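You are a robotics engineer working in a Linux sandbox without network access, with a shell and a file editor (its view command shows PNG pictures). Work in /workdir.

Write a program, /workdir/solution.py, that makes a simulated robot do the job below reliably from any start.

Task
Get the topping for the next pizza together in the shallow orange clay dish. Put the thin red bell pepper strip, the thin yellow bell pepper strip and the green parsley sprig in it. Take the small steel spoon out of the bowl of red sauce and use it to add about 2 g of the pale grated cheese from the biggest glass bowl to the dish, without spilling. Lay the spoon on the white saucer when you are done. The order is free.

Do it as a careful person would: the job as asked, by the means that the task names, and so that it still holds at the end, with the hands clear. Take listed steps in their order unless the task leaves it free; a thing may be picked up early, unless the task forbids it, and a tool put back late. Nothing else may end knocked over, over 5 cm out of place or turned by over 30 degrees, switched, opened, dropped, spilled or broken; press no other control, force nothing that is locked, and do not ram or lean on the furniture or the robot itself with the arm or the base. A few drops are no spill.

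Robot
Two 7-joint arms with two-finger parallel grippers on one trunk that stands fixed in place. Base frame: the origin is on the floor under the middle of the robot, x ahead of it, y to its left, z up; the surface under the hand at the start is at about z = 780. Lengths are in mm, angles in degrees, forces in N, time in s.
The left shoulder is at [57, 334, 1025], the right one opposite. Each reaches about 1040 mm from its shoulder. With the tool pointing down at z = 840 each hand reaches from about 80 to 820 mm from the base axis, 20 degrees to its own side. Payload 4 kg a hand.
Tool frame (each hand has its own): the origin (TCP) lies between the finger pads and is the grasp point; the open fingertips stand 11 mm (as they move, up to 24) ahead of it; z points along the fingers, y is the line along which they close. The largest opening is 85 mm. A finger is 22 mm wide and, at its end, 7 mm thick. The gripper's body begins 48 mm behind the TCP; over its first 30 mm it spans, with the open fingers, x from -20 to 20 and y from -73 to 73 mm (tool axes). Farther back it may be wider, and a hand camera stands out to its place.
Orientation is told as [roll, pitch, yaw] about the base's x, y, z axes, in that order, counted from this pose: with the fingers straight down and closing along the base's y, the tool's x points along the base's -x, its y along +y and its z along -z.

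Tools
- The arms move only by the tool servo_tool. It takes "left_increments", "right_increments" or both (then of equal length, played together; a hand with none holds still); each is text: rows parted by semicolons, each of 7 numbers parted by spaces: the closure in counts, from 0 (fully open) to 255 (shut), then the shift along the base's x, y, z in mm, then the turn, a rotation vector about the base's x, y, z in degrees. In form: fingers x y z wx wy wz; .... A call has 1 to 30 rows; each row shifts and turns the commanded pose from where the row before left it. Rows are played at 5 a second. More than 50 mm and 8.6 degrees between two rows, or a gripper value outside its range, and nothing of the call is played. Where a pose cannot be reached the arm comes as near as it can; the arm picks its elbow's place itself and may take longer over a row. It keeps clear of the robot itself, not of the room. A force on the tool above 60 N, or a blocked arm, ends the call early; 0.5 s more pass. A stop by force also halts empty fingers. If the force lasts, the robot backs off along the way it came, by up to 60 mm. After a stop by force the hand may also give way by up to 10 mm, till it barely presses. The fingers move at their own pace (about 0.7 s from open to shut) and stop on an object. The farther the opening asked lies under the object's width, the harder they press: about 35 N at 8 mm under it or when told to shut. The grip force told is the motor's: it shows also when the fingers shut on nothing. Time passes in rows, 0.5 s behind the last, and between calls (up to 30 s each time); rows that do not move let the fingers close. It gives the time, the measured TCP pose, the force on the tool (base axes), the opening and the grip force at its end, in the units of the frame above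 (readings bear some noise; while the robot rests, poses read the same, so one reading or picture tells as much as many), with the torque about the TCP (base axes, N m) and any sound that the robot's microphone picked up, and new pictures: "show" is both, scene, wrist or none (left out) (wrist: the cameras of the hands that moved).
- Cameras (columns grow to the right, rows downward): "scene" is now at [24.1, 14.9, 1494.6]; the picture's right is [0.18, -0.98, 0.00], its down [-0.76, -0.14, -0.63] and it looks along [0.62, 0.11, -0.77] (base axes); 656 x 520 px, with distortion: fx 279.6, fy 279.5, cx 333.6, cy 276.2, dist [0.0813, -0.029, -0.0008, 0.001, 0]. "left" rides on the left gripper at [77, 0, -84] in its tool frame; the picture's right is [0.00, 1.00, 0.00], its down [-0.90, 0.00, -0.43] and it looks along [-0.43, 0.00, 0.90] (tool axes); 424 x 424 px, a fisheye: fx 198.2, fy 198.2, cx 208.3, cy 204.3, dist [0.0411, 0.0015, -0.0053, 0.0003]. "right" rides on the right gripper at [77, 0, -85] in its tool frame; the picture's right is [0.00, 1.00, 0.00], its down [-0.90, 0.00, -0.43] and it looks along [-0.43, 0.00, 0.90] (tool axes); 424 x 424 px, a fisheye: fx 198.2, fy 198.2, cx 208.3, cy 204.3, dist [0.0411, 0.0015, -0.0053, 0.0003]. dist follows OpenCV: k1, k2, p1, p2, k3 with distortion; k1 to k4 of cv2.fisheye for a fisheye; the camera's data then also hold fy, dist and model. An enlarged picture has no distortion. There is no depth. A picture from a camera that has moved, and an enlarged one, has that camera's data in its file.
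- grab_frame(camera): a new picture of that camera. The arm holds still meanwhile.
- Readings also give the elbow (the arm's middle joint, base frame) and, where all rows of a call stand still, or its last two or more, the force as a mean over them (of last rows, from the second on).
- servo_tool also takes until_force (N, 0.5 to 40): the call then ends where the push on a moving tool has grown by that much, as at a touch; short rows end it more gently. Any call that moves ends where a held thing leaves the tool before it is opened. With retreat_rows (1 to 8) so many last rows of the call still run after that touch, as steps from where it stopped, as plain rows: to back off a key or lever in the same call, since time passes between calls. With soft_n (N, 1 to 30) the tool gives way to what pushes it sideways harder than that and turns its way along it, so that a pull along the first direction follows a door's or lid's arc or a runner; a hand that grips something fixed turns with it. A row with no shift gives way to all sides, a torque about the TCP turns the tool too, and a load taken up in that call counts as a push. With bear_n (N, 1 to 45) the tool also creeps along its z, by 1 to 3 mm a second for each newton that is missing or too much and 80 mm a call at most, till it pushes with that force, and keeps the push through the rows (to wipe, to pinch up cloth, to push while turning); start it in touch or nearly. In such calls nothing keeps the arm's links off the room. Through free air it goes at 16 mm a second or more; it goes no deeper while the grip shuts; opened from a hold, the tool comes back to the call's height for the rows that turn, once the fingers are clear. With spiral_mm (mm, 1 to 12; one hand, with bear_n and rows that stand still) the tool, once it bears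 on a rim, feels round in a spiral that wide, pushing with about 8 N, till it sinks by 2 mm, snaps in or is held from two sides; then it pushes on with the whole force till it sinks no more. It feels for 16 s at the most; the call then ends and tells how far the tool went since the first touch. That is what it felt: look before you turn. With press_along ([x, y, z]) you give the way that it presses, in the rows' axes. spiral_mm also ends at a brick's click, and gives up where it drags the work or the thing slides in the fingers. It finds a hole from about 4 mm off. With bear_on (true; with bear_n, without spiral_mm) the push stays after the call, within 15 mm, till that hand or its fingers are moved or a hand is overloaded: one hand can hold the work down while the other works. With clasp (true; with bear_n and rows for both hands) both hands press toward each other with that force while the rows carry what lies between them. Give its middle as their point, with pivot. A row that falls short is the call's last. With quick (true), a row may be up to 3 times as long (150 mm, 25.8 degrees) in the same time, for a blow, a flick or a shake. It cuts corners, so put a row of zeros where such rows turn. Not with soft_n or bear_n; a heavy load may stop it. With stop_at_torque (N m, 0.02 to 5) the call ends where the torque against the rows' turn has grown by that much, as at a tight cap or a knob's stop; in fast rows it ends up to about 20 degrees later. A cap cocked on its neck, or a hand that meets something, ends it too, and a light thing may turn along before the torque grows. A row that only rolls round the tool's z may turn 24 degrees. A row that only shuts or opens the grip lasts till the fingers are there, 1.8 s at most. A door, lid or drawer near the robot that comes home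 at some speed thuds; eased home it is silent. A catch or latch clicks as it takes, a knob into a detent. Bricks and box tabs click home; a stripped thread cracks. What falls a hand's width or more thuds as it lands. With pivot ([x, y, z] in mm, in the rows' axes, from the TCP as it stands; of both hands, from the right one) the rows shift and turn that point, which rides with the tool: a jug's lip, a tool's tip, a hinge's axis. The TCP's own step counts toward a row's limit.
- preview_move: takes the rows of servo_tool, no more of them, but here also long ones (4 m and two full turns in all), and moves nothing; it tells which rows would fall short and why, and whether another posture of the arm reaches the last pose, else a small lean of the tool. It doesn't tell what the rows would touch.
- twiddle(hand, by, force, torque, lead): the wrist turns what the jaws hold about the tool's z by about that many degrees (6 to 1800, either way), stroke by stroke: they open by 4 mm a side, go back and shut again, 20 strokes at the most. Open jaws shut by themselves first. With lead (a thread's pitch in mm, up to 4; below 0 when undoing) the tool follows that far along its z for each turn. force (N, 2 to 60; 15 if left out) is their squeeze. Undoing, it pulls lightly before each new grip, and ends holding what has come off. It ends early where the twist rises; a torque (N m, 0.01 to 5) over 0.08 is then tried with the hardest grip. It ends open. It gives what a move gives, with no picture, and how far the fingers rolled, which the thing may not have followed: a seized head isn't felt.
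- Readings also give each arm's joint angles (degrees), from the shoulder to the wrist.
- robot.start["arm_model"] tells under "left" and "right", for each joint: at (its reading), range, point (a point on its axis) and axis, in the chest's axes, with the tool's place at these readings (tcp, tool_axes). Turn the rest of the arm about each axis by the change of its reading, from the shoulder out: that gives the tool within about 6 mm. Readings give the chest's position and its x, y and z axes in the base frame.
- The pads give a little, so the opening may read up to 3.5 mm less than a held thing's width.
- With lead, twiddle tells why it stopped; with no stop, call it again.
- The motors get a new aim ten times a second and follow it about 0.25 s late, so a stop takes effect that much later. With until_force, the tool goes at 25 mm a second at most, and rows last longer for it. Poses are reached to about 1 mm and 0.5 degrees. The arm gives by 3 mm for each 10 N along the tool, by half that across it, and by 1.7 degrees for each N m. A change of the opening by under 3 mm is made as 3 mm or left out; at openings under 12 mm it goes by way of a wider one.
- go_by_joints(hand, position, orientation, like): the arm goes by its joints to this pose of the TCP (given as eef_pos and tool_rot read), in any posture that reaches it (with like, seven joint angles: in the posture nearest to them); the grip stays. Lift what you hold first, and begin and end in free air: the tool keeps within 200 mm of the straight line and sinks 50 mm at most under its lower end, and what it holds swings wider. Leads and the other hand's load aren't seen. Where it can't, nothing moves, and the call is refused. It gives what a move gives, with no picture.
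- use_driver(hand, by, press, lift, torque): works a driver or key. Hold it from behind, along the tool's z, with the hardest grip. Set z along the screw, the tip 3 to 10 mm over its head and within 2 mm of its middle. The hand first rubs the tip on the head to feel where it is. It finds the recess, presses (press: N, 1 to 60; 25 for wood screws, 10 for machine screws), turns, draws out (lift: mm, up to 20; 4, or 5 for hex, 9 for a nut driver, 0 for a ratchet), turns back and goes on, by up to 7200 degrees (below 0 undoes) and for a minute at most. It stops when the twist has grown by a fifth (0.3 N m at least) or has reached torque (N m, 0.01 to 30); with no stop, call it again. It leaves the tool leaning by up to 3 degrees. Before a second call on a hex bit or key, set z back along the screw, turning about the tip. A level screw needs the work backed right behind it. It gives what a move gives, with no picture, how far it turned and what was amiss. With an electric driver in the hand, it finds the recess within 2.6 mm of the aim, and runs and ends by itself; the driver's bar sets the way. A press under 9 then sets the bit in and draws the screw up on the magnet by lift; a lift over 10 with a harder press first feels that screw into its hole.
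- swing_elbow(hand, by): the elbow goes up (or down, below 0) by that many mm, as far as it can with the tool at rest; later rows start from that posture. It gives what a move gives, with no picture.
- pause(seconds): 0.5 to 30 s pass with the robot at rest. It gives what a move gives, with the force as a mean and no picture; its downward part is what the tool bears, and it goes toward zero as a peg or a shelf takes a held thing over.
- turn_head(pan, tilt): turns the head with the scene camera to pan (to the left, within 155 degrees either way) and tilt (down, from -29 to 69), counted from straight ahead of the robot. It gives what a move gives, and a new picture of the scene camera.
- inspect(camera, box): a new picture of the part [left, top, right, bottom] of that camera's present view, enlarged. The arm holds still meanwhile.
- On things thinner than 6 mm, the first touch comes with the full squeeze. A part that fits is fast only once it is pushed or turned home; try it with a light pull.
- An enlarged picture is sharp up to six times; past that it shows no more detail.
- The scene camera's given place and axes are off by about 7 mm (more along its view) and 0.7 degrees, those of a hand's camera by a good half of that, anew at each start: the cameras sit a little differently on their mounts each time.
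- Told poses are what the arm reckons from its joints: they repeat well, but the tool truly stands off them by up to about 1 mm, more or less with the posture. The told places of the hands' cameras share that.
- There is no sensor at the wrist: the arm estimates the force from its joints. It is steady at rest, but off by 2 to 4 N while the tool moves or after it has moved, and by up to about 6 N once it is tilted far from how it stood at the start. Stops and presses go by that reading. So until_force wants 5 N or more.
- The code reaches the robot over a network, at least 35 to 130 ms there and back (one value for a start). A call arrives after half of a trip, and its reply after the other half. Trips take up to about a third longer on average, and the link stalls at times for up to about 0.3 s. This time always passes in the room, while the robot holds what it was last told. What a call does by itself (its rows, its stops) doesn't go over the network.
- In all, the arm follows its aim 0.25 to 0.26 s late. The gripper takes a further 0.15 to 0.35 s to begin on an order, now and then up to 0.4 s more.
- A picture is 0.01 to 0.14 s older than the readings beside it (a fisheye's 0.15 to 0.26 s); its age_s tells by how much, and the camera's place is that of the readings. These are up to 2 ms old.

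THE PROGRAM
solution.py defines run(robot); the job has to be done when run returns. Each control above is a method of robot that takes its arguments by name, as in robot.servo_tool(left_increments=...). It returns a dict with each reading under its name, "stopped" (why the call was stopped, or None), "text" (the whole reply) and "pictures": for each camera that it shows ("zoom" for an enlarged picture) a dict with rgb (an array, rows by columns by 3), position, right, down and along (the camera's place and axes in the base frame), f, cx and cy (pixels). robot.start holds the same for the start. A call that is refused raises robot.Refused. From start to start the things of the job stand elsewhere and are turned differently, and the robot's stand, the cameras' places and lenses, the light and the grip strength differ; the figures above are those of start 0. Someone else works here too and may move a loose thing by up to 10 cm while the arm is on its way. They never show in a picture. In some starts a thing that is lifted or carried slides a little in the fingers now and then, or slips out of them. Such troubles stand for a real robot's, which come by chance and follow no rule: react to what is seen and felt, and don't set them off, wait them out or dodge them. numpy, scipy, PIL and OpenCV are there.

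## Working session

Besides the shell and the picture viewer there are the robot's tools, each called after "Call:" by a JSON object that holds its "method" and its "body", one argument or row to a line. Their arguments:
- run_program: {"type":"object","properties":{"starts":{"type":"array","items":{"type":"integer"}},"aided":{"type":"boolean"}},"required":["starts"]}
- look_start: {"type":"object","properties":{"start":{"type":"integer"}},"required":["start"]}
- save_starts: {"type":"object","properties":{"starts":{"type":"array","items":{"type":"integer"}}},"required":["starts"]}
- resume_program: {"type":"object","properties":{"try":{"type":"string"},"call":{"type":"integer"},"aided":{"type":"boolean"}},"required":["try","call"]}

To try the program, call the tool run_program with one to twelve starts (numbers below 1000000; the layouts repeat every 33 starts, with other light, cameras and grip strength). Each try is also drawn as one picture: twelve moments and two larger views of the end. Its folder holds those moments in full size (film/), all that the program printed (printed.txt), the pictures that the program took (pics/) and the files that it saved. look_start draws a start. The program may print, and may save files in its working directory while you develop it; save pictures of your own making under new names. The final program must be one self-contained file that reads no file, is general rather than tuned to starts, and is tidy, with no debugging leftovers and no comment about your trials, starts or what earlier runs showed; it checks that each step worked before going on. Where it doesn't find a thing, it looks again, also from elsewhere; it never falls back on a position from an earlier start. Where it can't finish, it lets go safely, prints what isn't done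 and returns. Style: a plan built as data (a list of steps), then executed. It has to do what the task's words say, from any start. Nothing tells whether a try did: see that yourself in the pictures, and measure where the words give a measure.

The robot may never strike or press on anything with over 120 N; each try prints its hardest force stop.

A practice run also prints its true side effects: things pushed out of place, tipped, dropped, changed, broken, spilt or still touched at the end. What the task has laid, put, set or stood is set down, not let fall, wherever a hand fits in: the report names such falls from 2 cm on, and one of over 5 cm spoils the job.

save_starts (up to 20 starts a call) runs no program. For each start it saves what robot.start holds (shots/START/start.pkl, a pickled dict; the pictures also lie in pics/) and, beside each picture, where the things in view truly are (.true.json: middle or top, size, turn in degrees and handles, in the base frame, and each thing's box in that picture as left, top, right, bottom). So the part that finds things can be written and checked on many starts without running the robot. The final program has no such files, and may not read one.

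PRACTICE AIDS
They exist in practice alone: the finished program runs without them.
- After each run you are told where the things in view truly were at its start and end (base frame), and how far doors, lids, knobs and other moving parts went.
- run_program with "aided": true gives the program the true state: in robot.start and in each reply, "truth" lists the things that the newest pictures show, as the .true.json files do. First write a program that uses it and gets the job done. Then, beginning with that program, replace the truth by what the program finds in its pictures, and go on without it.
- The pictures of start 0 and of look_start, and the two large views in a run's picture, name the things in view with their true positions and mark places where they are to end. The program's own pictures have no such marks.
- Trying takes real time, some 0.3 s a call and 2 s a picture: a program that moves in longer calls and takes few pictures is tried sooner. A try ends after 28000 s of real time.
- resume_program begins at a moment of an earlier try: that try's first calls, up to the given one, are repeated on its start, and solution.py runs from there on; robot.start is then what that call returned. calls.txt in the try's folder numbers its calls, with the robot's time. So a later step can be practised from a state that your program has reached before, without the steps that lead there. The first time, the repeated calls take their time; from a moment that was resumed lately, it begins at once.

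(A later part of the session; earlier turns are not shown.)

```bash
cd /workdir && sed -n 1,420p solution.py
```

```text
"""Gathers a pizza topping in the clay dish: 2 g of cheese by spoon, two pepper strips and parsley.

Lengths are in mm, angles in degrees, places in the robot's base frame.
"""
import math
from contextlib import suppress
from dataclasses import dataclass

import cv2
import numpy as np
from scipy.spatial.transform import Rotation

UP = np.array([0.0, 0.0, 1.0])
FINGERS_DOWN = np.diag([-1.0, 1.0, -1.0])
WRIST = np.array([0.0, 0.0, -310.0])
ELBOW_OUT = np.array([-20.0, 25.0, -60.0, 85.0, 22.0, 85.0, 140.0])


class Setback(Exception):
    """A step did not go as it should; it may be tried again."""


# ---------------------------------------------------------------- geometry

def heading(azimuth):
    return np.array([math.cos(math.radians(azimuth)), math.sin(math.radians(azimuth)), 0.0])


def bearing(vector):
    return math.degrees(math.atan2(vector[1], vector[0]))


def distance(first, second):
    """As seen from above."""
    return np.linalg.norm((np.asarray(first) - second)[..., :2], axis=-1)


def at_height(place, z):
    return np.array([place[0], place[1], z], float)


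def turn_by(vector):
    return Rotation.from_rotvec(vector, degrees=True).as_matrix()


def turn_between(first, second):
    return Rotation.from_matrix(second @ first.T).as_rotvec(degrees=True)


def tool_axes(azimuth, lean=0.0, roll=0.0):
    """The camera's side faces the azimuth, the fingers lean that way, and roll about themselves."""
    return turn_by(UP * (azimuth + 180)) @ turn_by([0, lean, 0]) @ FINGERS_DOWN @ turn_by(UP * roll)


@dataclass
class Pose:
    position: np.ndarray
    axes: np.ndarray

    @classmethod
    def placing(cls, point, target, axes):
        """The pose with these axes that brings a point of the tool frame to the target."""
        return cls(np.asarray(target, float) - axes @ point, axes)

    def to_base(self, point):
        return self.position + np.asarray(point) @ self.axes.T

    def to_tool(self, point):
        return (np.asarray(point) - self.position) @ self.axes

    def shifted(self, shift):
        return Pose(self.position + shift, self.axes)

    def at_height(self, z):
        return Pose(at_height(self.position, z), self.axes)


# ---------------------------------------------------------------- arms

class Linkage:
    """Foretells an arm's joint angles: the servo moves the joints as little as it can."""

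    def __init__(self, start, side):
        model, chest = start["arm_model"][side], np.array(start["chest position"])
        axes = np.array(start["chest axes"])
        self.angles, self.limits = np.array(model["at"]), np.array(model["range"])
        self.points = chest + np.array(model["point"]) @ axes
        self.hinges = np.array(model["axis"]) @ axes
        self.tool = Pose(chest + np.array(model["tcp"]) @ axes, (np.array(model["tool_axes"]) @ axes).T)
        self.home = self._chain(ELBOW_OUT)[0]

    def _chain(self, joints):
        turn, shift, hinges, points = np.eye(3), np.zeros(3), [], []
        turns = turn_by(self.hinges * (joints - self.angles)[:, None])
        for hinge, point, own in zip(self.hinges, self.points, turns):
            hinges.append(turn @ hinge)
            points.append(turn @ point + shift)
            shift, turn = shift + turn @ (point - own @ point), turn @ own
        return Pose(turn @ self.tool.position + shift, turn @ self.tool.axes), np.array(hinges), np.array(points)

    def follow(self, joints, poses):
        """The joints at the last pose, and the least room to a limit or a straight wrist on the way."""
        joints, room = np.array(joints, float), math.inf
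        for pose in poses:
            for _ in range(5):
                tool, hinges, points = self._chain(joints)
                miss = np.r_[(pose.position - tool.position) / 1000, np.radians(turn_between(tool.axes, pose.axes))]
                if np.linalg.norm(miss) < 0.002:
                    break
                rates = np.vstack([np.cross(hinges, tool.position - points).T / 1000, hinges.T])
                joints += np.degrees(rates.T @ np.linalg.solve(rates @ rates.T + 1e-4 * np.eye(6), miss))
            else:
                return joints, -90.0
            room = min(room, np.min(joints - self.limits[:, 0]), np.min(self.limits[:, 1] - joints),
                       joints[5], (points[3, 2] - 900) / 4)
        return joints, room


class Link:
    """Passes calls to the robot and keeps the newest readings."""

    def __init__(self, robot):
        self.robot, self.readings = robot, robot.start

    def call(self, control, **arguments):
        try:
            reply = getattr(self.robot, control)(**arguments)
        except self.robot.Refused as refusal:
            raise Setback(f"{control} was refused: {refusal}") from None
        if "left_eef_pos" in reply:
            self.readings = reply
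        return reply


class Arm:
    def __init__(self, link, side):
        self.link, self.side = link, side
        self.sign = 1 if side == "left" else -1
        self.linkage = Linkage(link.robot.start, side)
        self.shoulder = self.linkage.points[1]
        self.closure = 0

    def _reading(self, name):
        return self.link.readings[f"{self.side}_{name}"]

    @property
    def pose(self):
        turn = Rotation.from_euler("xyz", self._reading("tool_rot"), degrees=True).as_matrix()
        return Pose(np.array(self._reading("eef_pos"), float), turn @ FINGERS_DOWN)

    @property
    def joints(self):
        return np.array(self._reading("joint angles"))

    @property
    def width(self):
        return self._reading("grip_width")

    @property
    def squeeze(self):
        return self._reading("grip_force")

    @property
    def holds(self):
        return self.squeeze > 1 and self.width > 0.8

    def _swing_and_yaw(self, axes):
        """Splits an orientation; the yaw is counted within the range that this wrist can turn through."""
        turn = axes @ FINGERS_DOWN
        _, _, z, w = Rotation.from_matrix(turn).as_quat()
        middle = 115 * self.sign
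        yaw = (2 * math.degrees(math.atan2(z, w)) - middle + 180) % 360 - 180 + middle
        return np.r_[turn_between(turn_by(UP * yaw), turn)[:2], yaw]

    def _between(self, first, poses, step, turn, pivot=np.zeros(3)):
        """Poses in even steps, with the pivot (tool frame) on straight lines."""
        steps = []
        for pose in poses:
            here, there = first.to_base(pivot), pose.to_base(pivot)
            angles, change = self._swing_and_yaw(first.axes), self._swing_and_yaw(pose.axes)
            change -= angles
            count = max(1, math.ceil(np.linalg.norm(there - here) / step), math.ceil(np.linalg.norm(change) / turn))
            for share in np.arange(1, count + 1) / count:
                x, y, yaw = angles + share * change
                axes = turn_by([x, y, 0]) @ turn_by(UP * yaw) @ FINGERS_DOWN
                steps.append(Pose.placing(pivot, here + share * (there - here), axes))
            first = pose
        return steps

    def posture(self, pose):
        """The joints at this pose with the elbow up and out."""
        yaw = self._swing_and_yaw(pose.axes)[2]
        upright = Pose.placing(WRIST, pose.to_base(WRIST), turn_by(UP * yaw) @ FINGERS_DOWN)
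        return self.linkage.follow(ELBOW_OUT, self._between(self.linkage.home, [upright, pose], 40, 10))[0]

    def room(self, poses):
        """How far from its limits the arm stays through these poses."""
        steps = poses[:1] + self._between(poses[0], poses[1:], 40, 10)
        return self.linkage.follow(self.posture(poses[0]), steps)[1]

    def play(self, rows, **options):
        """Plays rows of shift and turn; tells why they were stopped, or None."""
        for first in range(0, len(rows), 30):
            text = "; ".join(f"{self.closure} " + " ".join(f"{value:.3f}" for value in row)
                             for row in rows[first:first + 30])
            stopped = self.link.call("servo_tool", **{f"{self.side}_increments": text}, **options)["stopped"]
            if stopped:
                return stopped
        return None

    def _rows(self, poses, step, turn, pivot):
        steps = [self.pose] + self._between(self.pose, poses, step, turn, pivot)
        return [np.r_[second.position - first.position, turn_between(first.axes, second.axes)]
                for first, second in zip(steps, steps[1:])]

    def move(self, *poses, step=35.0, turn=7.0, pivot=np.zeros(3), **options):
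        """Goes through the poses, by at most so many mm and degrees a row."""
        stopped = self.play(self._rows(poses, step, turn, pivot), **options)
        if stopped:
            raise Setback(f"the {self.side} arm was {stopped}")
        if (np.linalg.norm(self.pose.position - poses[-1].position) > 5
                or np.linalg.norm(turn_between(self.pose.axes, poses[-1].axes)) > 3):
            raise Setback(f"the {self.side} arm fell short of its aim")

    def feel(self, pose, step=1.5, force=6.0):
        """Creeps toward the pose; tells whether something was touched."""
        return self.play(self._rows([pose], step, 2.0, np.zeros(3)), until_force=force) is not None

    def adjust(self, pose):
        """Takes a pose nearby to a fraction of a millimetre."""
        for _ in range(3):
            if np.linalg.norm(self.pose.position - pose.position) > 0.3:
                self.play([np.r_[pose.position - self.pose.position, 0, 0, 0]])

    def set_opening(self, width):
        """The fingers go to this opening with the next move."""
        self.closure = round(255 * (1 - width / 85))

    def grip(self, width):
        self.set_opening(width)
        self.play(np.zeros((1, 6)))
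        self.play(np.zeros((2, 6)))

    def settle_at(self, pose):
        """Takes this pose with the elbow up and out; the hand has to be well clear of everything."""
        posture = self.posture(pose)
        if np.abs(posture - self.joints).max() > 20:
            orientation = Rotation.from_matrix(pose.axes @ FINGERS_DOWN).as_euler("xyz", degrees=True)
            self.link.call("go_by_joints", hand=self.side, position=pose.position.tolist(),
                           orientation=orientation.tolist(), like=posture.tolist())


# ---------------------------------------------------------------- pictures

TABLE = 780.0
WOOD = np.array([1.36, 1.0, 0.855])


class View:
    """A picture and the camera that took it."""

    def __init__(self, picture, shift=np.zeros(3)):
        self.picture = picture
        self.camera = Pose(np.array(picture["position"]) + shift,
                           np.array([picture["right"], picture["down"], picture["along"]]).T)

    def project(self, points):
        picture, k = self.picture, self.picture.get("dist")
        x, y, z = np.moveaxis(self.camera.to_tool(points), -1, 0)
        if picture.get("model") == "fisheye":
            side = np.hypot(x, y) + 1e-9
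            scale = np.polyval([k[3], 0, k[2], 0, k[1], 0, k[0], 0, 1, 0], np.arctan2(side, z)) / side
        else:
            scale = 1 / np.maximum(z, 1e-6)
            if k is not None:
                scale = scale * np.polyval([k[4], k[1], k[0], 1], (x * x + y * y) * scale ** 2)
        return np.stack([picture["cx"] + picture["f"] * x * scale,
                         picture["cy"] + picture.get("fy", picture["f"]) * y * scale], -1)

    def sample(self, points):
        """The colours seen at a grid of points, and which of the points are in the picture."""
        pixels = self.project(points).clip(-9, 9999).astype(np.float32)
        rgb = self.picture["rgb"]
        seen = np.all((pixels >= 0) & (pixels <= np.array(rgb.shape[1::-1]) - 1), axis=-1)
        colours = cv2.remap(rgb, pixels, None, cv2.INTER_LINEAR, borderMode=cv2.BORDER_REPLICATE)
        return colours.astype(np.float32) / 255, seen


class Chart:
    """A square of a plane as a view shows it, in CIELAB colours; the plane is level unless axes are given."""

    def __init__(self, view, middle, reach, cell=1.0, axes=np.eye(3)):
        steps = np.arange(-round(reach / cell), round(reach / cell) + 1) * cell
        self.view, self.cell = view, cell
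        self.offsets = np.stack(np.meshgrid(steps, steps, indexing="ij"), -1)
        self.points = middle + self.offsets @ axes.T[:2]
        rgb, self.seen = view.sample(self.points)
        self.lab = cv2.cvtColor(rgb, cv2.COLOR_RGB2Lab)
        self.light, self.red, self.yellow = np.moveaxis(self.lab, -1, 0)
        self.chroma = np.hypot(self.red, self.yellow)
        self.hue = np.degrees(np.arctan2(self.yellow, self.red))

    def blurred(self, image, width):
        return cv2.GaussianBlur(image, (0, 0), width / self.cell)


def white_balance(view):
    """A lookup table that undoes a camera's colour cast, judged by the table's wood; what is clipped stays so."""
    rgb, seen = view.sample(at_height((600, 0), TABLE) + np.mgrid[-200:201:5, -500:501:5, :1][..., 0].T)
    wood = rgb[seen & (rgb[..., 0] > 1.1 * rgb[..., 1])]
    tone = np.median(wood, axis=0) if len(wood) > 500 else WOOD
    gains = np.clip(WOOD * tone[1] / tone, 0.8, 1.25)
    levels = np.linspace(0, 1, 256)[:, None, None]
    return np.clip(255 * (gains * levels + np.maximum(1 - gains, 0) * levels ** 16), 0, 255).round().astype(np.uint8)


# ---------------------------------------------------------------- finding things

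def ramp(value, zero, one):
    return np.clip((value - zero) / (one - zero), 0, 1)


def peak(image):
    return np.unravel_index(image.argmax(), image.shape)


def hued(chart, low, high):
    return ramp(chart.hue, low - 3, low + 1) * ramp(chart.hue, high + 3, high - 1)


def clay_tint(chart):
    return hued(chart, 41, 80) * ramp(chart.light + chart.chroma, 80, 100) * ramp(chart.chroma, 16, 24)


def china_tint(chart):
    return ramp(chart.light, 62, 78) * ramp(chart.chroma, 16, 11)


def cheese_tint(chart):
    return ramp(chart.light, 45, 62) * ramp(chart.yellow - chart.red, 9, 16) * ramp(chart.chroma, 42, 33) \
        * hued(chart, 85, 150)


def sauce_tint(chart):
    grain = cv2.GaussianBlur(np.abs(chart.light - chart.blurred(chart.light, 4)), (0, 0), 2 / chart.cell)
    return hued(chart, 36, 47) * ramp(chart.chroma, 40, 52) * ramp(grain, 4, 1)


VESSEL_FIT = 0.42


@dataclass(eq=False)
class Vessel:
    """A round vessel, known by a disc of one tint: its own face or what it holds."""
    name: str
    radius: float
    rim: float
    floor: float
    disc_radius: float
    disc_height: float
    tint: callable
    place: np.ndarray = None

    @property
    def bottom(self):
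        return at_height(self.place, self.floor)

    def hides(self, view, points):
        """Which points of the table lie behind the vessel's mouth in this view."""
        eye = view.camera.position
        at_rim = eye + (points - eye) * (eye[2] - self.rim) / (eye[2] - points[..., 2:])
        return distance(at_rim, self.place) < self.radius + 3

    def spot(self, view, middle, reach):
        """Takes its place from the view; tells whether it is there to be seen."""
        place, fit = self.find(view, middle, reach)
        if fit > VESSEL_FIT:
            self.place = place
        return fit > VESSEL_FIT

    def find(self, view, middle, reach):
        """The middle of the best disc within reach of a point, and how well it fits, up to 1."""
        for cell in (3.0, 1.0):
            chart = Chart(view, at_height(middle, self.disc_height), reach + self.disc_radius + 16, cell)
            span = round((self.disc_radius + 15) / cell)
            beyond = np.hypot(*np.mgrid[-span:span + 1, -span:span + 1]) * cell - self.disc_radius
            inside, ring = ramp(beyond, 0, -cell), ramp(beyond, 0, cell) * (beyond < 14)
            edge = inside * (beyond > -14)
            kernel = (inside / inside.sum() + edge / edge.sum()) / 2 - ring / ring.sum()
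            fit = cv2.filter2D((self.tint(chart) * chart.seen).astype(np.float32), -1, kernel)
            fit[np.abs(chart.offsets).max(-1) > reach] = 0
            middle, reach = chart.points[peak(fit)], 5
        return middle, fit.max()


def make_vessels():
    return (Vessel("clay dish", 84, 806, 785, 83, 805, clay_tint),
            Vessel("saucer", 70, 797, 784, 69, 796, china_tint),
            Vessel("cheese bowl", 56, 833, 813, 46, 814, cheese_tint),
            Vessel("sauce bowl", 43, 818, 797, 31, 797, sauce_tint))


PAD = 6.9
FINGERTIP_EDGE = np.array([9.7, 0.0, 23.4])


def find_camera_shift(view, tool, opening):
    """How far a hand's camera sits from its told place, by the fingertips before a plain ground."""
    camera = tool.to_tool(view.camera.position)
    sight = (FINGERTIP_EDGE - camera) / np.linalg.norm(FINGERTIP_EDGE - camera)
    across = np.cross([0, 1, 0], sight)
    chart = Chart(view, tool.to_base(FINGERTIP_EDGE), 32, 0.125, tool.axes @ np.c_[across, [0, 1, 0], sight])
    ground = np.median(chart.lab[chart.seen & (chart.offsets[..., 0] > 12)], axis=0)
    fingers = (np.linalg.norm(chart.lab - ground, axis=-1) > 32) & chart.seen & (np.abs(chart.offsets[..., 0]) < 15)
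    rows = np.flatnonzero(fingers.sum(1) * chart.cell > 8)
    if len(rows) < 20:
        return None
    sideways = chart.offsets[rows[-12:-6]][fingers[rows[-12:-6]]][:, 1]
    left, right = sideways[sideways < sideways.mean()], sideways[sideways > sideways.mean()]
    scale = (opening + PAD) / (right.mean() - left.mean())
```

Call:
{"method": "run_program", "body": {
  "starts": [20,21,22,23,24,25,26,27,28,29,30,31]
}}

```text
start 20: the program ran to its end; ended at 364 s after 276 calls; force stops 0; side effects: none; picture: runs/058_start20/film.png
truly, at the start (base frame, mm): bell pepper strip middle [397.0, 82.0, 782.0], turned 89.0 degrees; clay dish middle [590.0, -90.0, 793.0], turned -90.0 degrees; parsley sprig middle [392.0, 2.0, 784.0], turned -105.0 degrees; small spoon middle [518.0, -274.0, 806.0], turned 126.0 degrees; grated cheese bowl middle [609.0, 97.0, 807.0], turned -6.0 degrees; saucer top [528.0, 293.0, 784.0], turned -11.0 degrees; pizza sauce bowl middle [530.0, -290.0, 799.0], turned 90.0 degrees; saucer middle [528.0, 293.0, 788.0], turned -11.0 degrees; sweetcorn bowl middle [705.0, -256.0, 799.0], turned -90.0 degrees; diced tomato bowl middle [721.0, -178.0, 799.0], turned -90.0 degrees
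truly, at the end (base frame, mm): bell pepper strip middle [564.0, -104.0, 788.0], turned -62.0 degrees; clay dish middle [590.0, -90.0, 793.0], turned -90.0 degrees; bell pepper strip middle [605.0, -74.0, 787.0], turned 120.0 degrees; parsley sprig middle [603.0, -116.0, 788.0], turned 59.0 degrees; small spoon middle [516.0, 301.0, 790.0], turned 142.0 degrees; grated cheese bowl middle [609.0, 97.0, 807.0], turned -6.0 degrees; saucer top [528.0, 293.0, 784.0], turned -11.0 degrees; pizza sauce bowl middle [530.0, -290.0, 799.0], turned 90.0 degrees; saucer middle [528.0, 293.0, 788.0], turned -11.0 degrees; bread slice middle [776.0, -426.0, 813.0]
Setback in 'put the yellow pepper strip in the dish': the right arm was stopped in row 19 (right hand): the held thing left the tool; the commanded pose is now the measured one
The topping is in the dish and the spoon on the saucer.

start 21: the program ran to its end; ended at 358 s after 285 calls; force stops 0; side effects: none; picture: runs/058_start21/film.png
truly, at the start (base frame, mm): bell pepper strip middle [481.0, -220.0, 782.0], turned -102.0 degrees; clay dish middle [590.0, -140.0, 793.0], turned -90.0 degrees; bell pepper strip middle [473.0, -121.0, 782.0], turned -148.0 degrees; parsley sprig middle [483.0, -56.0, 784.0], turned 33.0 degrees; small spoon middle [518.0, -324.0, 806.0], turned 126.0 degrees; grated cheese bowl middle [582.0, 45.0, 807.0], turned -41.0 degrees; saucer top [514.0, 260.0, 784.0], turned -85.0 degrees; saucer middle [514.0, 260.0, 788.0], turned -85.0 degrees; pizza sauce bowl middle [530.0, -340.0, 799.0], turned 90.0 degrees; chilli flake bowl middle [773.0, 18.0, 795.0], turned -90.0 degrees
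truly, at the end (base frame, mm): bell pepper strip middle [595.0, -115.0, 787.0], turned -150.0 degrees; clay dish middle [590.0, -140.0, 793.0], turned -90.0 degrees; bell pepper strip middle [583.0, -152.0, 787.0], turned -12.0 degrees; parsley sprig middle [619.0, -125.0, 788.0], turned 127.0 degrees; small spoon middle [505.0, 264.0, 790.0], turned 134.0 degrees; grated cheese bowl middle [582.0, 45.0, 807.0], turned -41.0 degrees; saucer top [514.0, 259.0, 784.0], turned -85.0 degrees; pizza sauce bowl middle [530.0, -340.0, 799.0], turned 89.0 degrees; saucer middle [514.0, 259.0, 788.0], turned -85.0 degrees; bread slice middle [776.0, -476.0, 813.0]; sweetcorn bowl middle [705.0, -306.0, 799.0], turned -90.0 degrees
The topping is in the dish and the spoon on the saucer.

start 22: the program ran to its end; ended at 313 s after 244 calls; force stops 0; side effects: none; picture: runs/058_start22/film.png
truly, at the start (base frame, mm): bell pepper strip middle [471.0, -76.0, 782.0], turned 25.0 degrees; clay dish middle [590.0, -90.0, 793.0], turned -90.0 degrees; parsley sprig middle [358.0, -25.0, 784.0], turned -70.0 degrees; small spoon middle [518.0, -274.0, 806.0], turned 126.0 degrees; grated cheese bowl middle [550.0, 82.0, 807.0], turned 77.0 degrees; saucer top [415.0, 258.0, 784.0], turned -160.0 degrees; pizza sauce bowl middle [530.0, -290.0, 799.0], turned 90.0 degrees; saucer middle [415.0, 258.0, 788.0], turned -160.0 degrees; sweetcorn bowl middle [705.0, -256.0, 799.0], turned -90.0 degrees; diced tomato bowl middle [721.0, -178.0, 799.0], turned -90.0 degrees; bread slice middle [776.0, -426.0, 813.0]; olive bowl middle [828.0, -205.0, 803.0], turned -90.0 degrees; chilli flake bowl middle [773.0, 68.0, 795.0], turned -90.0 degrees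; bread slice middle [794.0, -408.0, 800.0]; serving board middle [814.0, -394.0, 788.0], turned -61.0 degrees
truly, at the end (base frame, mm): bell pepper strip middle [585.0, -105.0, 787.0], turned -165.0 degrees; clay dish middle [590.0, -90.0, 793.0], turned -90.0 degrees; bell pepper strip middle [588.0, -82.0, 787.0], turned -60.0 degrees; parsley sprig middle [594.0, -56.0, 788.0], turned -156.0 degrees; small spoon middle [404.0, 271.0, 791.0], turned 132.0 degrees; grated cheese bowl middle [550.0, 82.0, 807.0], turned 77.0 degrees; saucer top [415.0, 258.0, 784.0], turned -160.0 degrees; pizza sauce bowl middle [530.0, -290.0, 799.0], turned 89.0 degrees; saucer middle [415.0, 258.0, 788.0], turned -160.0 degrees; bread slice middle [776.0, -426.0, 813.0]
The topping is in the dish and the spoon on the saucer.

start 23: the program ran to its end; ended at 422 s after 310 calls; force stops 0; side effects: none; picture: runs/058_start23/film.png
truly, at the start (base frame, mm): bell pepper strip middle [382.0, 252.0, 782.0], turned 36.0 degrees; clay dish middle [591.0, -16.0, 793.0], turned -164.0 degrees; bell pepper strip middle [394.0, -204.0, 782.0], turned 85.0 degrees; parsley sprig middle [379.0, -76.0, 784.0], turned 154.0 degrees; small spoon middle [518.0, -274.0, 806.0], turned 126.0 degrees; grated cheese bowl middle [512.0, 247.0, 807.0], turned 180.0 degrees; saucer top [567.0, 401.0, 784.0], turned 7.0 degrees; pizza sauce bowl middle [530.0, -290.0, 799.0], turned 90.0 degrees; saucer middle [567.0, 401.0, 788.0], turned 7.0 degrees; diced tomato bowl middle [721.0, -178.0, 799.0], turned -90.0 degrees; sweetcorn bowl middle [705.0, -256.0, 799.0], turned -90.0 degrees; chilli flake bowl middle [773.0, 68.0, 795.0], turned -90.0 degrees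; pan support middle [853.0, 416.0, 883.0], turned -90.0 degrees
truly, at the end (base frame, mm): bell pepper strip middle [590.0, 15.0, 787.0], turned -1.0 degrees; clay dish middle [591.0, -16.0, 793.0], turned -164.0 degrees; bell pepper strip middle [578.0, -30.0, 787.0], turned 120.0 degrees; parsley sprig middle [604.0, -44.0, 788.0], turned 88.0 degrees; small spoon middle [553.0, 403.0, 790.0], turned 156.0 degrees; grated cheese bowl middle [512.0, 247.0, 807.0], turned 180.0 degrees; saucer top [567.0, 401.0, 784.0], turned 7.0 degrees; saucer middle [567.0, 401.0, 788.0], turned 7.0 degrees; pizza sauce bowl middle [530.0, -290.0, 799.0], turned 89.0 degrees; bread slice middle [776.0, -426.0, 813.0]
The topping is in the dish and the spoon on the saucer.

start 24: the program ran to its end; ended at 290 s after 232 calls; force stops 0; side effects: none; picture: runs/058_start24/film.png
truly, at the start (base frame, mm): bell pepper strip middle [641.0, -89.0, 782.0], turned -77.0 degrees; clay dish middle [502.0, -76.0, 793.0], turned -178.0 degrees; parsley sprig middle [549.0, 66.0, 784.0], turned -141.0 degrees; small spoon middle [568.0, -274.0, 806.0], turned 126.0 degrees; grated cheese bowl middle [640.0, 110.0, 807.0], turned -90.0 degrees; saucer top [536.0, 392.0, 784.0], turned -96.0 degrees; pizza sauce bowl middle [580.0, -290.0, 799.0], turned 90.0 degrees; sweetcorn bowl middle [755.0, -256.0, 799.0], turned -90.0 degrees; diced tomato bowl middle [771.0, -178.0, 799.0], turned -90.0 degrees; saucer middle [536.0, 392.0, 788.0], turned -96.0 degrees; olive bowl middle [878.0, -205.0, 803.0], turned -90.0 degrees
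truly, at the end (base frame, mm): bell pepper strip middle [516.0, -54.0, 787.0], turned -179.0 degrees; clay dish middle [502.0, -76.0, 793.0], turned -178.0 degrees; bell pepper strip middle [492.0, -81.0, 787.0], turned 16.0 degrees; parsley sprig middle [512.0, -100.0, 789.0], turned -50.0 degrees; small spoon middle [518.0, 401.0, 792.0], turned 154.0 degrees; grated cheese bowl middle [640.0, 110.0, 807.0], turned -90.0 degrees; saucer top [536.0, 392.0, 784.0], turned -96.0 degrees; saucer middle [536.0, 392.0, 788.0], turned -96.0 degrees; pizza sauce bowl middle [580.0, -290.0, 799.0], turned 89.0 degrees
The topping is in the dish and the spoon on the saucer.

start 25: the program ran to its end; ended at 307 s after 242 calls; force stops 0; side effects: parsley sprig was let fall 4 cm into its place; picture: runs/058_start25/film.png
truly, at the start (base frame, mm): bell pepper strip middle [442.0, 55.0, 782.0], turned 2.0 degrees; clay dish middle [506.0, -95.0, 793.0], turned 5.0 degrees; bell pepper strip middle [377.0, -79.0, 782.0], turned 138.0 degrees; parsley sprig middle [310.0, -371.0, 784.0], turned -34.0 degrees; small spoon middle [468.0, -274.0, 806.0], turned 126.0 degrees; grated cheese bowl middle [547.0, 71.0, 807.0], turned 87.0 degrees; saucer top [458.0, 311.0, 784.0], turned -34.0 degrees; pizza sauce bowl middle [480.0, -290.0, 799.0], turned 90.0 degrees; sweetcorn bowl middle [655.0, -256.0, 799.0], turned -90.0 degrees; saucer middle [458.0, 311.0, 788.0], turned -34.0 degrees; diced tomato bowl middle [671.0, -178.0, 799.0], turned -90.0 degrees; bread slice middle [726.0, -426.0, 813.0]; olive bowl middle [778.0, -205.0, 803.0], turned -90.0 degrees; bread slice middle [744.0, -408.0, 800.0]; serving board middle [764.0,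 -394.0, 788.0], turned -61.0 degrees; chilli flake bowl middle [723.0, 68.0, 795.0], turned -90.0 degrees
truly, at the end (base frame, mm): bell pepper strip middle [504.0, -116.0, 787.0], turned 164.0 degrees; clay dish middle [506.0, -95.0, 793.0], turned 5.0 degrees; bell pepper strip middle [499.0, -101.0, 787.0], turned -30.0 degrees; parsley sprig middle [507.0, -53.0, 788.0], turned -155.0 degrees; small spoon middle [449.0, 321.0, 790.0], turned 138.0 degrees; grated cheese bowl middle [547.0, 71.0, 807.0], turned 87.0 degrees; saucer top [458.0, 311.0, 784.0], turned -34.0 degrees; saucer middle [458.0, 311.0, 788.0], turned -34.0 degrees; pizza sauce bowl middle [481.0, -290.0, 799.0], turned 91.0 degrees; bread slice middle [726.0, -426.0, 813.0]; bread slice middle [744.0, -408.0, 800.0]; serving board middle [764.0, -394.0, 788.0], turned -61.0 degrees; pan support middle [803.0, 416.0, 883.0], turned -90.0 degrees; sweetcorn bowl middle [655.0, -256.0, 799.0], turned -90.0 degrees; frying pan middle [864.0, 476.0, 929.0], turned 46.0 degrees
Setback in 'take the spoon out of the sauce': the fingers did not close on the flat of the handle
Setback in 'put the parsley sprig in the dish': the right arm was stopped in row 15 (right hand): the held thing left the tool; the commanded pose is now the measured one
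The topping is in the dish and the spoon on the saucer.

start 26: the program ran to its end; ended at 296 s after 233 calls; force stops 0; side effects: none; picture: runs/058_start26/film.png
truly, at the start (base frame, mm): bell pepper strip middle [362.0, 20.0, 782.0], turned 22.0 degrees; clay dish middle [469.0, -164.0, 793.0], turned -95.0 degrees; bell pepper strip middle [417.0, 69.0, 782.0], turned -133.0 degrees; parsley sprig middle [383.0, -338.0, 784.0], turned 35.0 degrees; small spoon middle [468.0, -324.0, 806.0], turned 126.0 degrees; grated cheese bowl middle [540.0, 60.0, 807.0], turned -90.0 degrees; saucer top [465.0, 238.0, 784.0], turned -150.0 degrees; saucer middle [465.0, 238.0, 788.0], turned -150.0 degrees; pizza sauce bowl middle [480.0, -340.0, 799.0], turned 90.0 degrees; chilli flake bowl middle [723.0, 18.0, 795.0], turned -90.0 degrees; pan support middle [803.0, 366.0, 883.0], turned -90.0 degrees; oregano bowl middle [785.0, -23.0, 795.0], turned -90.0 degrees; sweetcorn bowl middle [655.0, -306.0, 799.0], turned -90.0 degrees; diced tomato bowl middle [671.0, -228.0, 799.0], turned -90.0 degrees; pizza seasoning bowl middle [780.0, -85.0, 795.0], turned -90.0 degrees; frying pan middle [864.0, 426.0, 929.0], turned 46.0 degrees
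truly, at the end (base frame, mm): bell pepper strip middle [462.0, -147.0, 787.0], turned -166.0 degrees; clay dish middle [469.0, -164.0, 793.0], turned -95.0 degrees; bell pepper strip middle [468.0, -158.0, 787.0], turned 14.0 degrees; parsley sprig middle [497.0, -158.0, 788.0], turned 38.0 degrees; small spoon middle [453.0, 253.0, 792.0], turned 124.0 degrees; grated cheese bowl middle [540.0, 60.0, 807.0], turned -90.0 degrees; saucer top [465.0, 238.0, 784.0], turned -150.0 degrees; pizza sauce bowl middle [480.0, -340.0, 799.0], turned 89.0 degrees; saucer middle [465.0, 238.0, 788.0], turned -150.0 degrees; bread slice middle [726.0, -476.0, 813.0]; sweetcorn bowl middle [655.0, -306.0, 799.0], turned -90.0 degrees; bread slice middle [744.0, -458.0, 800.0]; serving board middle [764.0, -444.0, 788.0], turned -61.0 degrees; pan support middle [803.0, 366.0, 883.0], turned -90.0 degrees
The topping is in the dish and the spoon on the saucer.

start 27: the program ran to its end; ended at 253 s after 201 calls; force stops 0; side effects: bell pepper strip was let fall 2 cm into its place; picture: runs/058_start27/film.png
truly, at the start (base frame, mm): bell pepper strip middle [511.0, 84.0, 782.0], turned 13.0 degrees; clay dish middle [590.0, -40.0, 793.0], turned -90.0 degrees; bell pepper strip middle [374.0, 35.0, 782.0], turned -55.0 degrees; parsley sprig middle [466.0, 70.0, 784.0], turned 116.0 degrees; small spoon middle [518.0, -224.0, 806.0], turned 126.0 degrees; grated cheese bowl middle [590.0, 160.0, 807.0], turned -90.0 degrees; saucer top [449.0, 497.0, 784.0], turned 125.0 degrees; saucer middle [449.0, 497.0, 788.0], turned 125.0 degrees; pizza sauce bowl middle [530.0, -240.0, 799.0], turned 90.0 degrees; sweetcorn bowl middle [705.0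, -206.0, 799.0], turned -90.0 degrees; diced tomato bowl middle [721.0, -128.0, 799.0], turned -90.0 degrees; chilli flake bowl middle [773.0, 118.0, 795.0], turned -90.0 degrees
truly, at the end (base frame, mm): bell pepper strip middle [592.0, -4.0, 788.0], turned -174.0 degrees; clay dish middle [590.0, -40.0, 793.0], turned -90.0 degrees; bell pepper strip middle [584.0, -58.0, 787.0], turned -166.0 degrees; parsley sprig middle [597.0, -22.0, 788.0], turned 56.0 degrees; small spoon middle [436.0, 501.0, 790.0], turned 169.0 degrees; grated cheese bowl middle [590.0, 160.0, 807.0], turned -90.0 degrees; saucer top [449.0, 497.0, 784.0], turned 125.0 degrees; saucer middle [449.0, 497.0, 788.0], turned 125.0 degrees; pizza sauce bowl middle [530.0, -240.0, 799.0], turned 89.0 degrees
Setback in 'put the yellow pepper strip in the dish': the left arm was stopped in row 25 (left hand): the held thing left the tool; the commanded pose is now the measured one
The topping is in the dish and the spoon on the saucer.

start 28: the program ran to its end; ended at 288 s after 204 calls; force stops 0; side effects: none; picture: runs/058_start28/film.png
truly, at the start (base frame, mm): bell pepper strip middle [440.0, 77.0, 782.0], turned -57.0 degrees; clay dish middle [478.0, -119.0, 793.0], turned -109.0 degrees; bell pepper strip middle [437.0, -331.0, 782.0], turned 38.0 degrees; parsley sprig middle [527.0, -422.0, 784.0], turned -69.0 degrees; small spoon middle [518.0, -324.0, 806.0], turned 126.0 degrees; grated cheese bowl middle [590.0, 60.0, 807.0], turned -90.0 degrees; saucer top [550.0, 285.0, 784.0], turned 73.0 degrees; pizza sauce bowl middle [530.0, -340.0, 799.0], turned 90.0 degrees; sweetcorn bowl middle [705.0, -306.0, 799.0], turned -90.0 degrees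; saucer middle [550.0, 285.0, 788.0], turned 73.0 degrees; chilli flake bowl middle [773.0, 18.0, 795.0], turned -90.0 degrees; bread slice middle [776.0, -476.0, 813.0]; diced tomato bowl middle [721.0, -228.0, 799.0], turned -90.0 degrees; bread slice middle [794.0, -458.0, 800.0]; serving board middle [814.0, -444.0, 788.0], turned -61.0 degrees; oregano bowl middle [835.0, -23.0, 795.0], turned -90.0 degrees
truly, at the end (base frame, mm): bell pepper strip middle [477.0, -141.0, 787.0], turned 180.0 degrees; clay dish middle [478.0, -119.0, 793.0], turned -109.0 degrees; bell pepper strip middle [489.0, -123.0, 787.0], turned -59.0 degrees; parsley sprig middle [485.0, -96.0, 788.0], turned -108.0 degrees; small spoon middle [541.0, 290.0, 790.0], turned 139.0 degrees; grated cheese bowl middle [590.0, 60.0, 807.0], turned -90.0 degrees; saucer top [550.0, 285.0, 784.0], turned 73.0 degrees; pizza sauce bowl middle [530.0, -340.0, 799.0], turned 89.0 degrees; saucer middle [550.0, 285.0, 788.0], turned 73.0 degrees; bread slice middle [776.0, -476.0, 813.0]; sweetcorn bowl middle [705.0, -306.0, 799.0], turned -90.0 degrees
The topping is in the dish and the spoon on the saucer.

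start 29: the program ran to its end; ended at 308 s after 230 calls; force stops 0; side effects: none; picture: runs/058_start29/film.png
truly, at the start (base frame, mm): bell pepper strip middle [391.0, -19.0, 782.0], turned 121.0 degrees; clay dish middle [590.0, -90.0, 793.0], turned -90.0 degrees; bell pepper strip middle [445.0, -256.0, 782.0], turned 128.0 degrees; parsley sprig middle [368.0, -136.0, 784.0], turned 85.0 degrees; small spoon middle [518.0, -274.0, 806.0], turned 126.0 degrees; grated cheese bowl middle [416.0, 92.0, 807.0], turned -158.0 degrees; saucer top [588.0, 158.0, 784.0], turned -86.0 degrees; saucer middle [588.0, 158.0, 788.0], turned -86.0 degrees; pizza sauce bowl middle [530.0, -290.0, 799.0], turned 90.0 degrees; chilli flake bowl middle [773.0, 68.0, 795.0], turned -90.0 degrees; sweetcorn bowl middle [705.0, -256.0, 799.0], turned -90.0 degrees
truly, at the end (base frame, mm): bell pepper strip middle [589.0, -70.0, 787.0], turned -1.0 degrees; clay dish middle [590.0, -90.0, 793.0], turned -90.0 degrees; bell pepper strip middle [586.0, -94.0, 787.0], turned 90.0 degrees; parsley sprig middle [573.0, -114.0, 788.0], turned 66.0 degrees; small spoon middle [575.0, 169.0, 791.0], turned 132.0 degrees; grated cheese bowl middle [416.0, 92.0, 807.0], turned -158.0 degrees; saucer top [588.0, 158.0, 784.0], turned -86.0 degrees; pizza sauce bowl middle [530.0, -290.0, 799.0], turned 90.0 degrees; bread slice middle [776.0, -426.0, 813.0]
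The topping is in the dish and the spoon on the saucer.

start 30: the program ran to its end; ended at 307 s after 238 calls; force stops 0; side effects: none; picture: runs/058_start30/film.png
truly, at the start (base frame, mm): bell pepper strip middle [336.0, -52.0, 782.0], turned 37.0 degrees; clay dish middle [540.0, -40.0, 793.0], turned -90.0 degrees; bell pepper strip middle [351.0, 115.0, 782.0], turned -110.0 degrees; parsley sprig middle [440.0, 113.0, 784.0], turned 98.0 degrees; small spoon middle [468.0, -224.0, 806.0], turned 126.0 degrees; grated cheese bowl middle [567.0, 123.0, 807.0], turned -104.0 degrees; saucer top [380.0, 378.0, 784.0], turned -85.0 degrees; pizza sauce bowl middle [480.0, -240.0, 799.0], turned 90.0 degrees; saucer middle [380.0, 378.0, 788.0], turned -85.0 degrees; sweetcorn bowl middle [655.0, -206.0, 799.0], turned -90.0 degrees; diced tomato bowl middle [671.0, -128.0, 799.0], turned -90.0 degrees; olive bowl middle [778.0, -155.0, 803.0], turned -90.0 degrees; chilli flake bowl middle [723.0, 118.0, 795.0], turned -90.0 degrees; bread slice middle [726.0, -376.0, 813.0]; bread slice middle [744.0, -358.0, 800.0]; pizza seasoning bowl middle [780.0, 15.0, 795.0], turned -90.0 degrees
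truly, at the end (base frame, mm): bell pepper strip middle [545.0, -19.0, 787.0], turned 180.0 degrees; clay dish middle [540.0, -40.0, 793.0], turned -90.0 degrees; bell pepper strip middle [544.0, -31.0, 787.0], turned 15.0 degrees; parsley sprig middle [528.0, -61.0, 790.0], turned 84.0 degrees; small spoon middle [366.0, 389.0, 791.0], turned 140.0 degrees; grated cheese bowl middle [567.0, 123.0, 807.0], turned -104.0 degrees; saucer top [380.0, 378.0, 784.0], turned -85.0 degrees; saucer middle [380.0, 378.0, 788.0], turned -85.0 degrees; pizza sauce bowl middle [480.0, -240.0, 799.0], turned 90.0 degrees; bread slice middle [726.0, -376.0, 813.0]; pan support middle [803.0, 466.0, 883.0], turned -90.0 degrees; frying pan middle [864.0, 526.0, 929.0], turned 46.0 degrees; bread slice middle [744.0, -358.0, 800.0]; serving board middle [764.0, -344.0, 788.0], turned -61.0 degrees
The topping is in the dish and the spoon on the saucer.

start 31: the program ran to its end; ended at 316 s after 252 calls; force stops 0; side effects: none; picture: runs/058_start31/film.png
truly, at the start (base frame, mm): bell pepper strip middle [333.0, 40.0, 782.0], turned -167.0 degrees; clay dish middle [516.0, -95.0, 793.0], turned 94.0 degrees; bell pepper strip middle [380.0, -258.0, 782.0], turned 12.0 degrees; parsley sprig middle [515.0, -360.0, 784.0], turned 5.0 degrees; small spoon middle [468.0, -274.0, 806.0], turned 126.0 degrees; grated cheese bowl middle [551.0, 76.0, 807.0], turned -84.0 degrees; saucer top [521.0, 401.0, 784.0], turned -160.0 degrees; pizza sauce bowl middle [480.0, -290.0, 799.0], turned 90.0 degrees; sweetcorn bowl middle [655.0, -256.0, 799.0], turned -90.0 degrees; diced tomato bowl middle [671.0, -178.0, 799.0], turned -90.0 degrees;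 saucer middle [521.0, 401.0, 788.0], turned -160.0 degrees; chilli flake bowl middle [723.0, 68.0, 795.0], turned -90.0 degrees
truly, at the end (base frame, mm): bell pepper strip middle [500.0, -114.0, 787.0], turned -44.0 degrees; clay dish middle [516.0, -95.0, 793.0], turned 94.0 degrees; bell pepper strip middle [514.0, -107.0, 787.0], turned 135.0 degrees; parsley sprig middle [511.0, -70.0, 789.0], turned 10.0 degrees; small spoon middle [509.0, 411.0, 790.0], turned 151.0 degrees; grated cheese bowl middle [551.0, 76.0, 807.0], turned -84.0 degrees; saucer top [521.0, 401.0, 784.0], turned -160.0 degrees; saucer middle [521.0, 401.0, 788.0], turned -160.0 degrees; pizza sauce bowl middle [480.0, -290.0, 799.0], turned 90.0 degrees; bread slice middle [726.0, -426.0, 813.0]; bread slice middle [744.0, -408.0, 800.0]; serving board middle [764.0, -394.0, 788.0], turned -61.0 degrees; pan support middle [803.0, 416.0, 883.0], turned -90.0 degrees; sweetcorn bowl middle [655.0, -256.0, 799.0], turned -90.0 degrees; frying pan middle [864.0, 476.0, 929.0], turned 46.0 degrees
The topping is in the dish and the spoon on the saucer.
```

```bash
cd /workdir && cat dev/vload.py && cat fin.py && ls runs/058_start20 && ls runs/058_start20/pics | tail -20 && ls runs/058_start20/film
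```

```text
import pickle,glob,json,re
from PIL import Image
for f in ('p1_core','p2_view','p2_find','p2_spoon'): exec(open(f'/workdir/dev/{f}.py').read())
def datasets(pat='0[2-9]*'):
    for f in sorted(glob.glob(f'/workdir/runs/{pat}/data.pkl')): yield f.split('/')[-2],pickle.load(open(f,'rb'))
def shots(rx,pat='0[2-9]*'):
    for r,D in datasets(pat):
        for i,d in enumerate(D):
            if re.fullmatch(rx,d['tag']): yield f'{r[1:3]}_{r[9:]}#{i}',d
def lab2rgb(c): return (cv2.cvtColor(np.dstack([c.light,c.red,c.yellow]),cv2.COLOR_Lab2RGB)*255*c.seen[...,None]).astype(np.uint8)
def sheet(ims,cols,size,out='/tmp/m.png'):
    from PIL import ImageDraw
    W=Image.new('RGB',(size*min(cols,len(ims)),size*((len(ims)+cols-1)//cols)))
    for i,(n,m) in enumerate(ims):
        m=Image.fromarray(m); k=size/max(m.size); m=m.resize((int(m.size[0]*k),int(m.size[1]*k)),Image.LANCZOS); ImageDraw.Draw(m).text((2,2),n,fill=(0,255,255)); W.paste(m,((i%cols)*size,(i//cols)*size))
    W.save(out)
def plain(png):
    j=json.load(open(png[:-4]+'.json')); j['rgb']=np.array(Image.open(png).convert('RGB')); return j
def layout(s):
    """truth of a layout from the saved starts and the runs"""
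    T={}
    for c in ['scene','left','right']:
        for t in json.load(open(f'/workdir/shots/{s%33}/pics/000_{c}.true.json'))['things']:
            if 'centre' in t and 'size' in t: T[t['name']+(str(int(t['size'][0])) if 'strip' in t['name'] else '')]=t
    for r,D in datasets():
        if D and int(r.split("start")[1])%33==s%33:
            for k,t in D[0]['truth'].items(): T.setdefault(k,t)
    return T

def calib(D):
    E={}
    for d in D:
        if d['tag']=='fingers': E[d['side']]=find_camera_shift(View(d['pic']),Pose(*d['pose']),d['width'])
    return E
def cview(d,E): return View(d['pic'],d['pose'][1]@E[d['side']]) if d['side'] else View(d['pic'])
NAMES=['clay dish','saucer','grated cheese bowl','pizza sauce bowl']
MN=['bell pepper strip23','bell pepper strip32','parsley sprig']

def plain_before(r,d):
    """the plain picture of the same camera taken nearest to a zoom"""
    side=d['side'] or 'scene'; best=None
    for f in sorted(glob.glob(f'/workdir/runs/{r}/pics/*_{side}.json')):
        j=json.load(open(f)); e=np.linalg.norm(np.array(j['position'])-d['pic']['position'])
        if e<1 and (best is None or True): best=(best or [])+[f]
    return [dict(d,pic=plain(f[:-5]+'.png')) for f in best or []]
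"""fin.py rundirs: last look into the dish and at the saucer"""
import sys
exec(open('/workdir/dev/vload.py').read())
ims=[]
for r in sys.argv[1:]:
    D=pickle.load(open(r+'/data.pkl','rb'))
    d=[d for d in D if d['tag']=='morsel' and d['reach']==84][-1]; n=[d['n'] for d in D if d['tag']=='count'][-1]
    ims.append((f"{r.split('/')[-1]} n={n}",np.ascontiguousarray(lab2rgb(Chart(View(d['pic'],d['shift']),d['middle'],60,.3))[::-1,::-1])))
sheet(ims,5,310)
calls.txt
film
film.png
pics
printed.txt
solution.py
276_zoom.json
276_zoom.png
277_zoom.json
277_zoom.png
278_zoom.json
278_zoom.png
280_right.json
280_right.png
282_right.json
282_right.png
287_right.json
287_right.png
288_zoom.json
288_zoom.png
294_right.json
294_right.png
305_scene.json
305_scene.png
306_zoom.json
306_zoom.png
00_0s.png
01_38s.png
02_64s.png
03_110s.png
04_153s.png
05_205s.png
06_231s.png
07_258s.png
08_278s.png
09_321s.png
10_339s.png
11_364s.png
```

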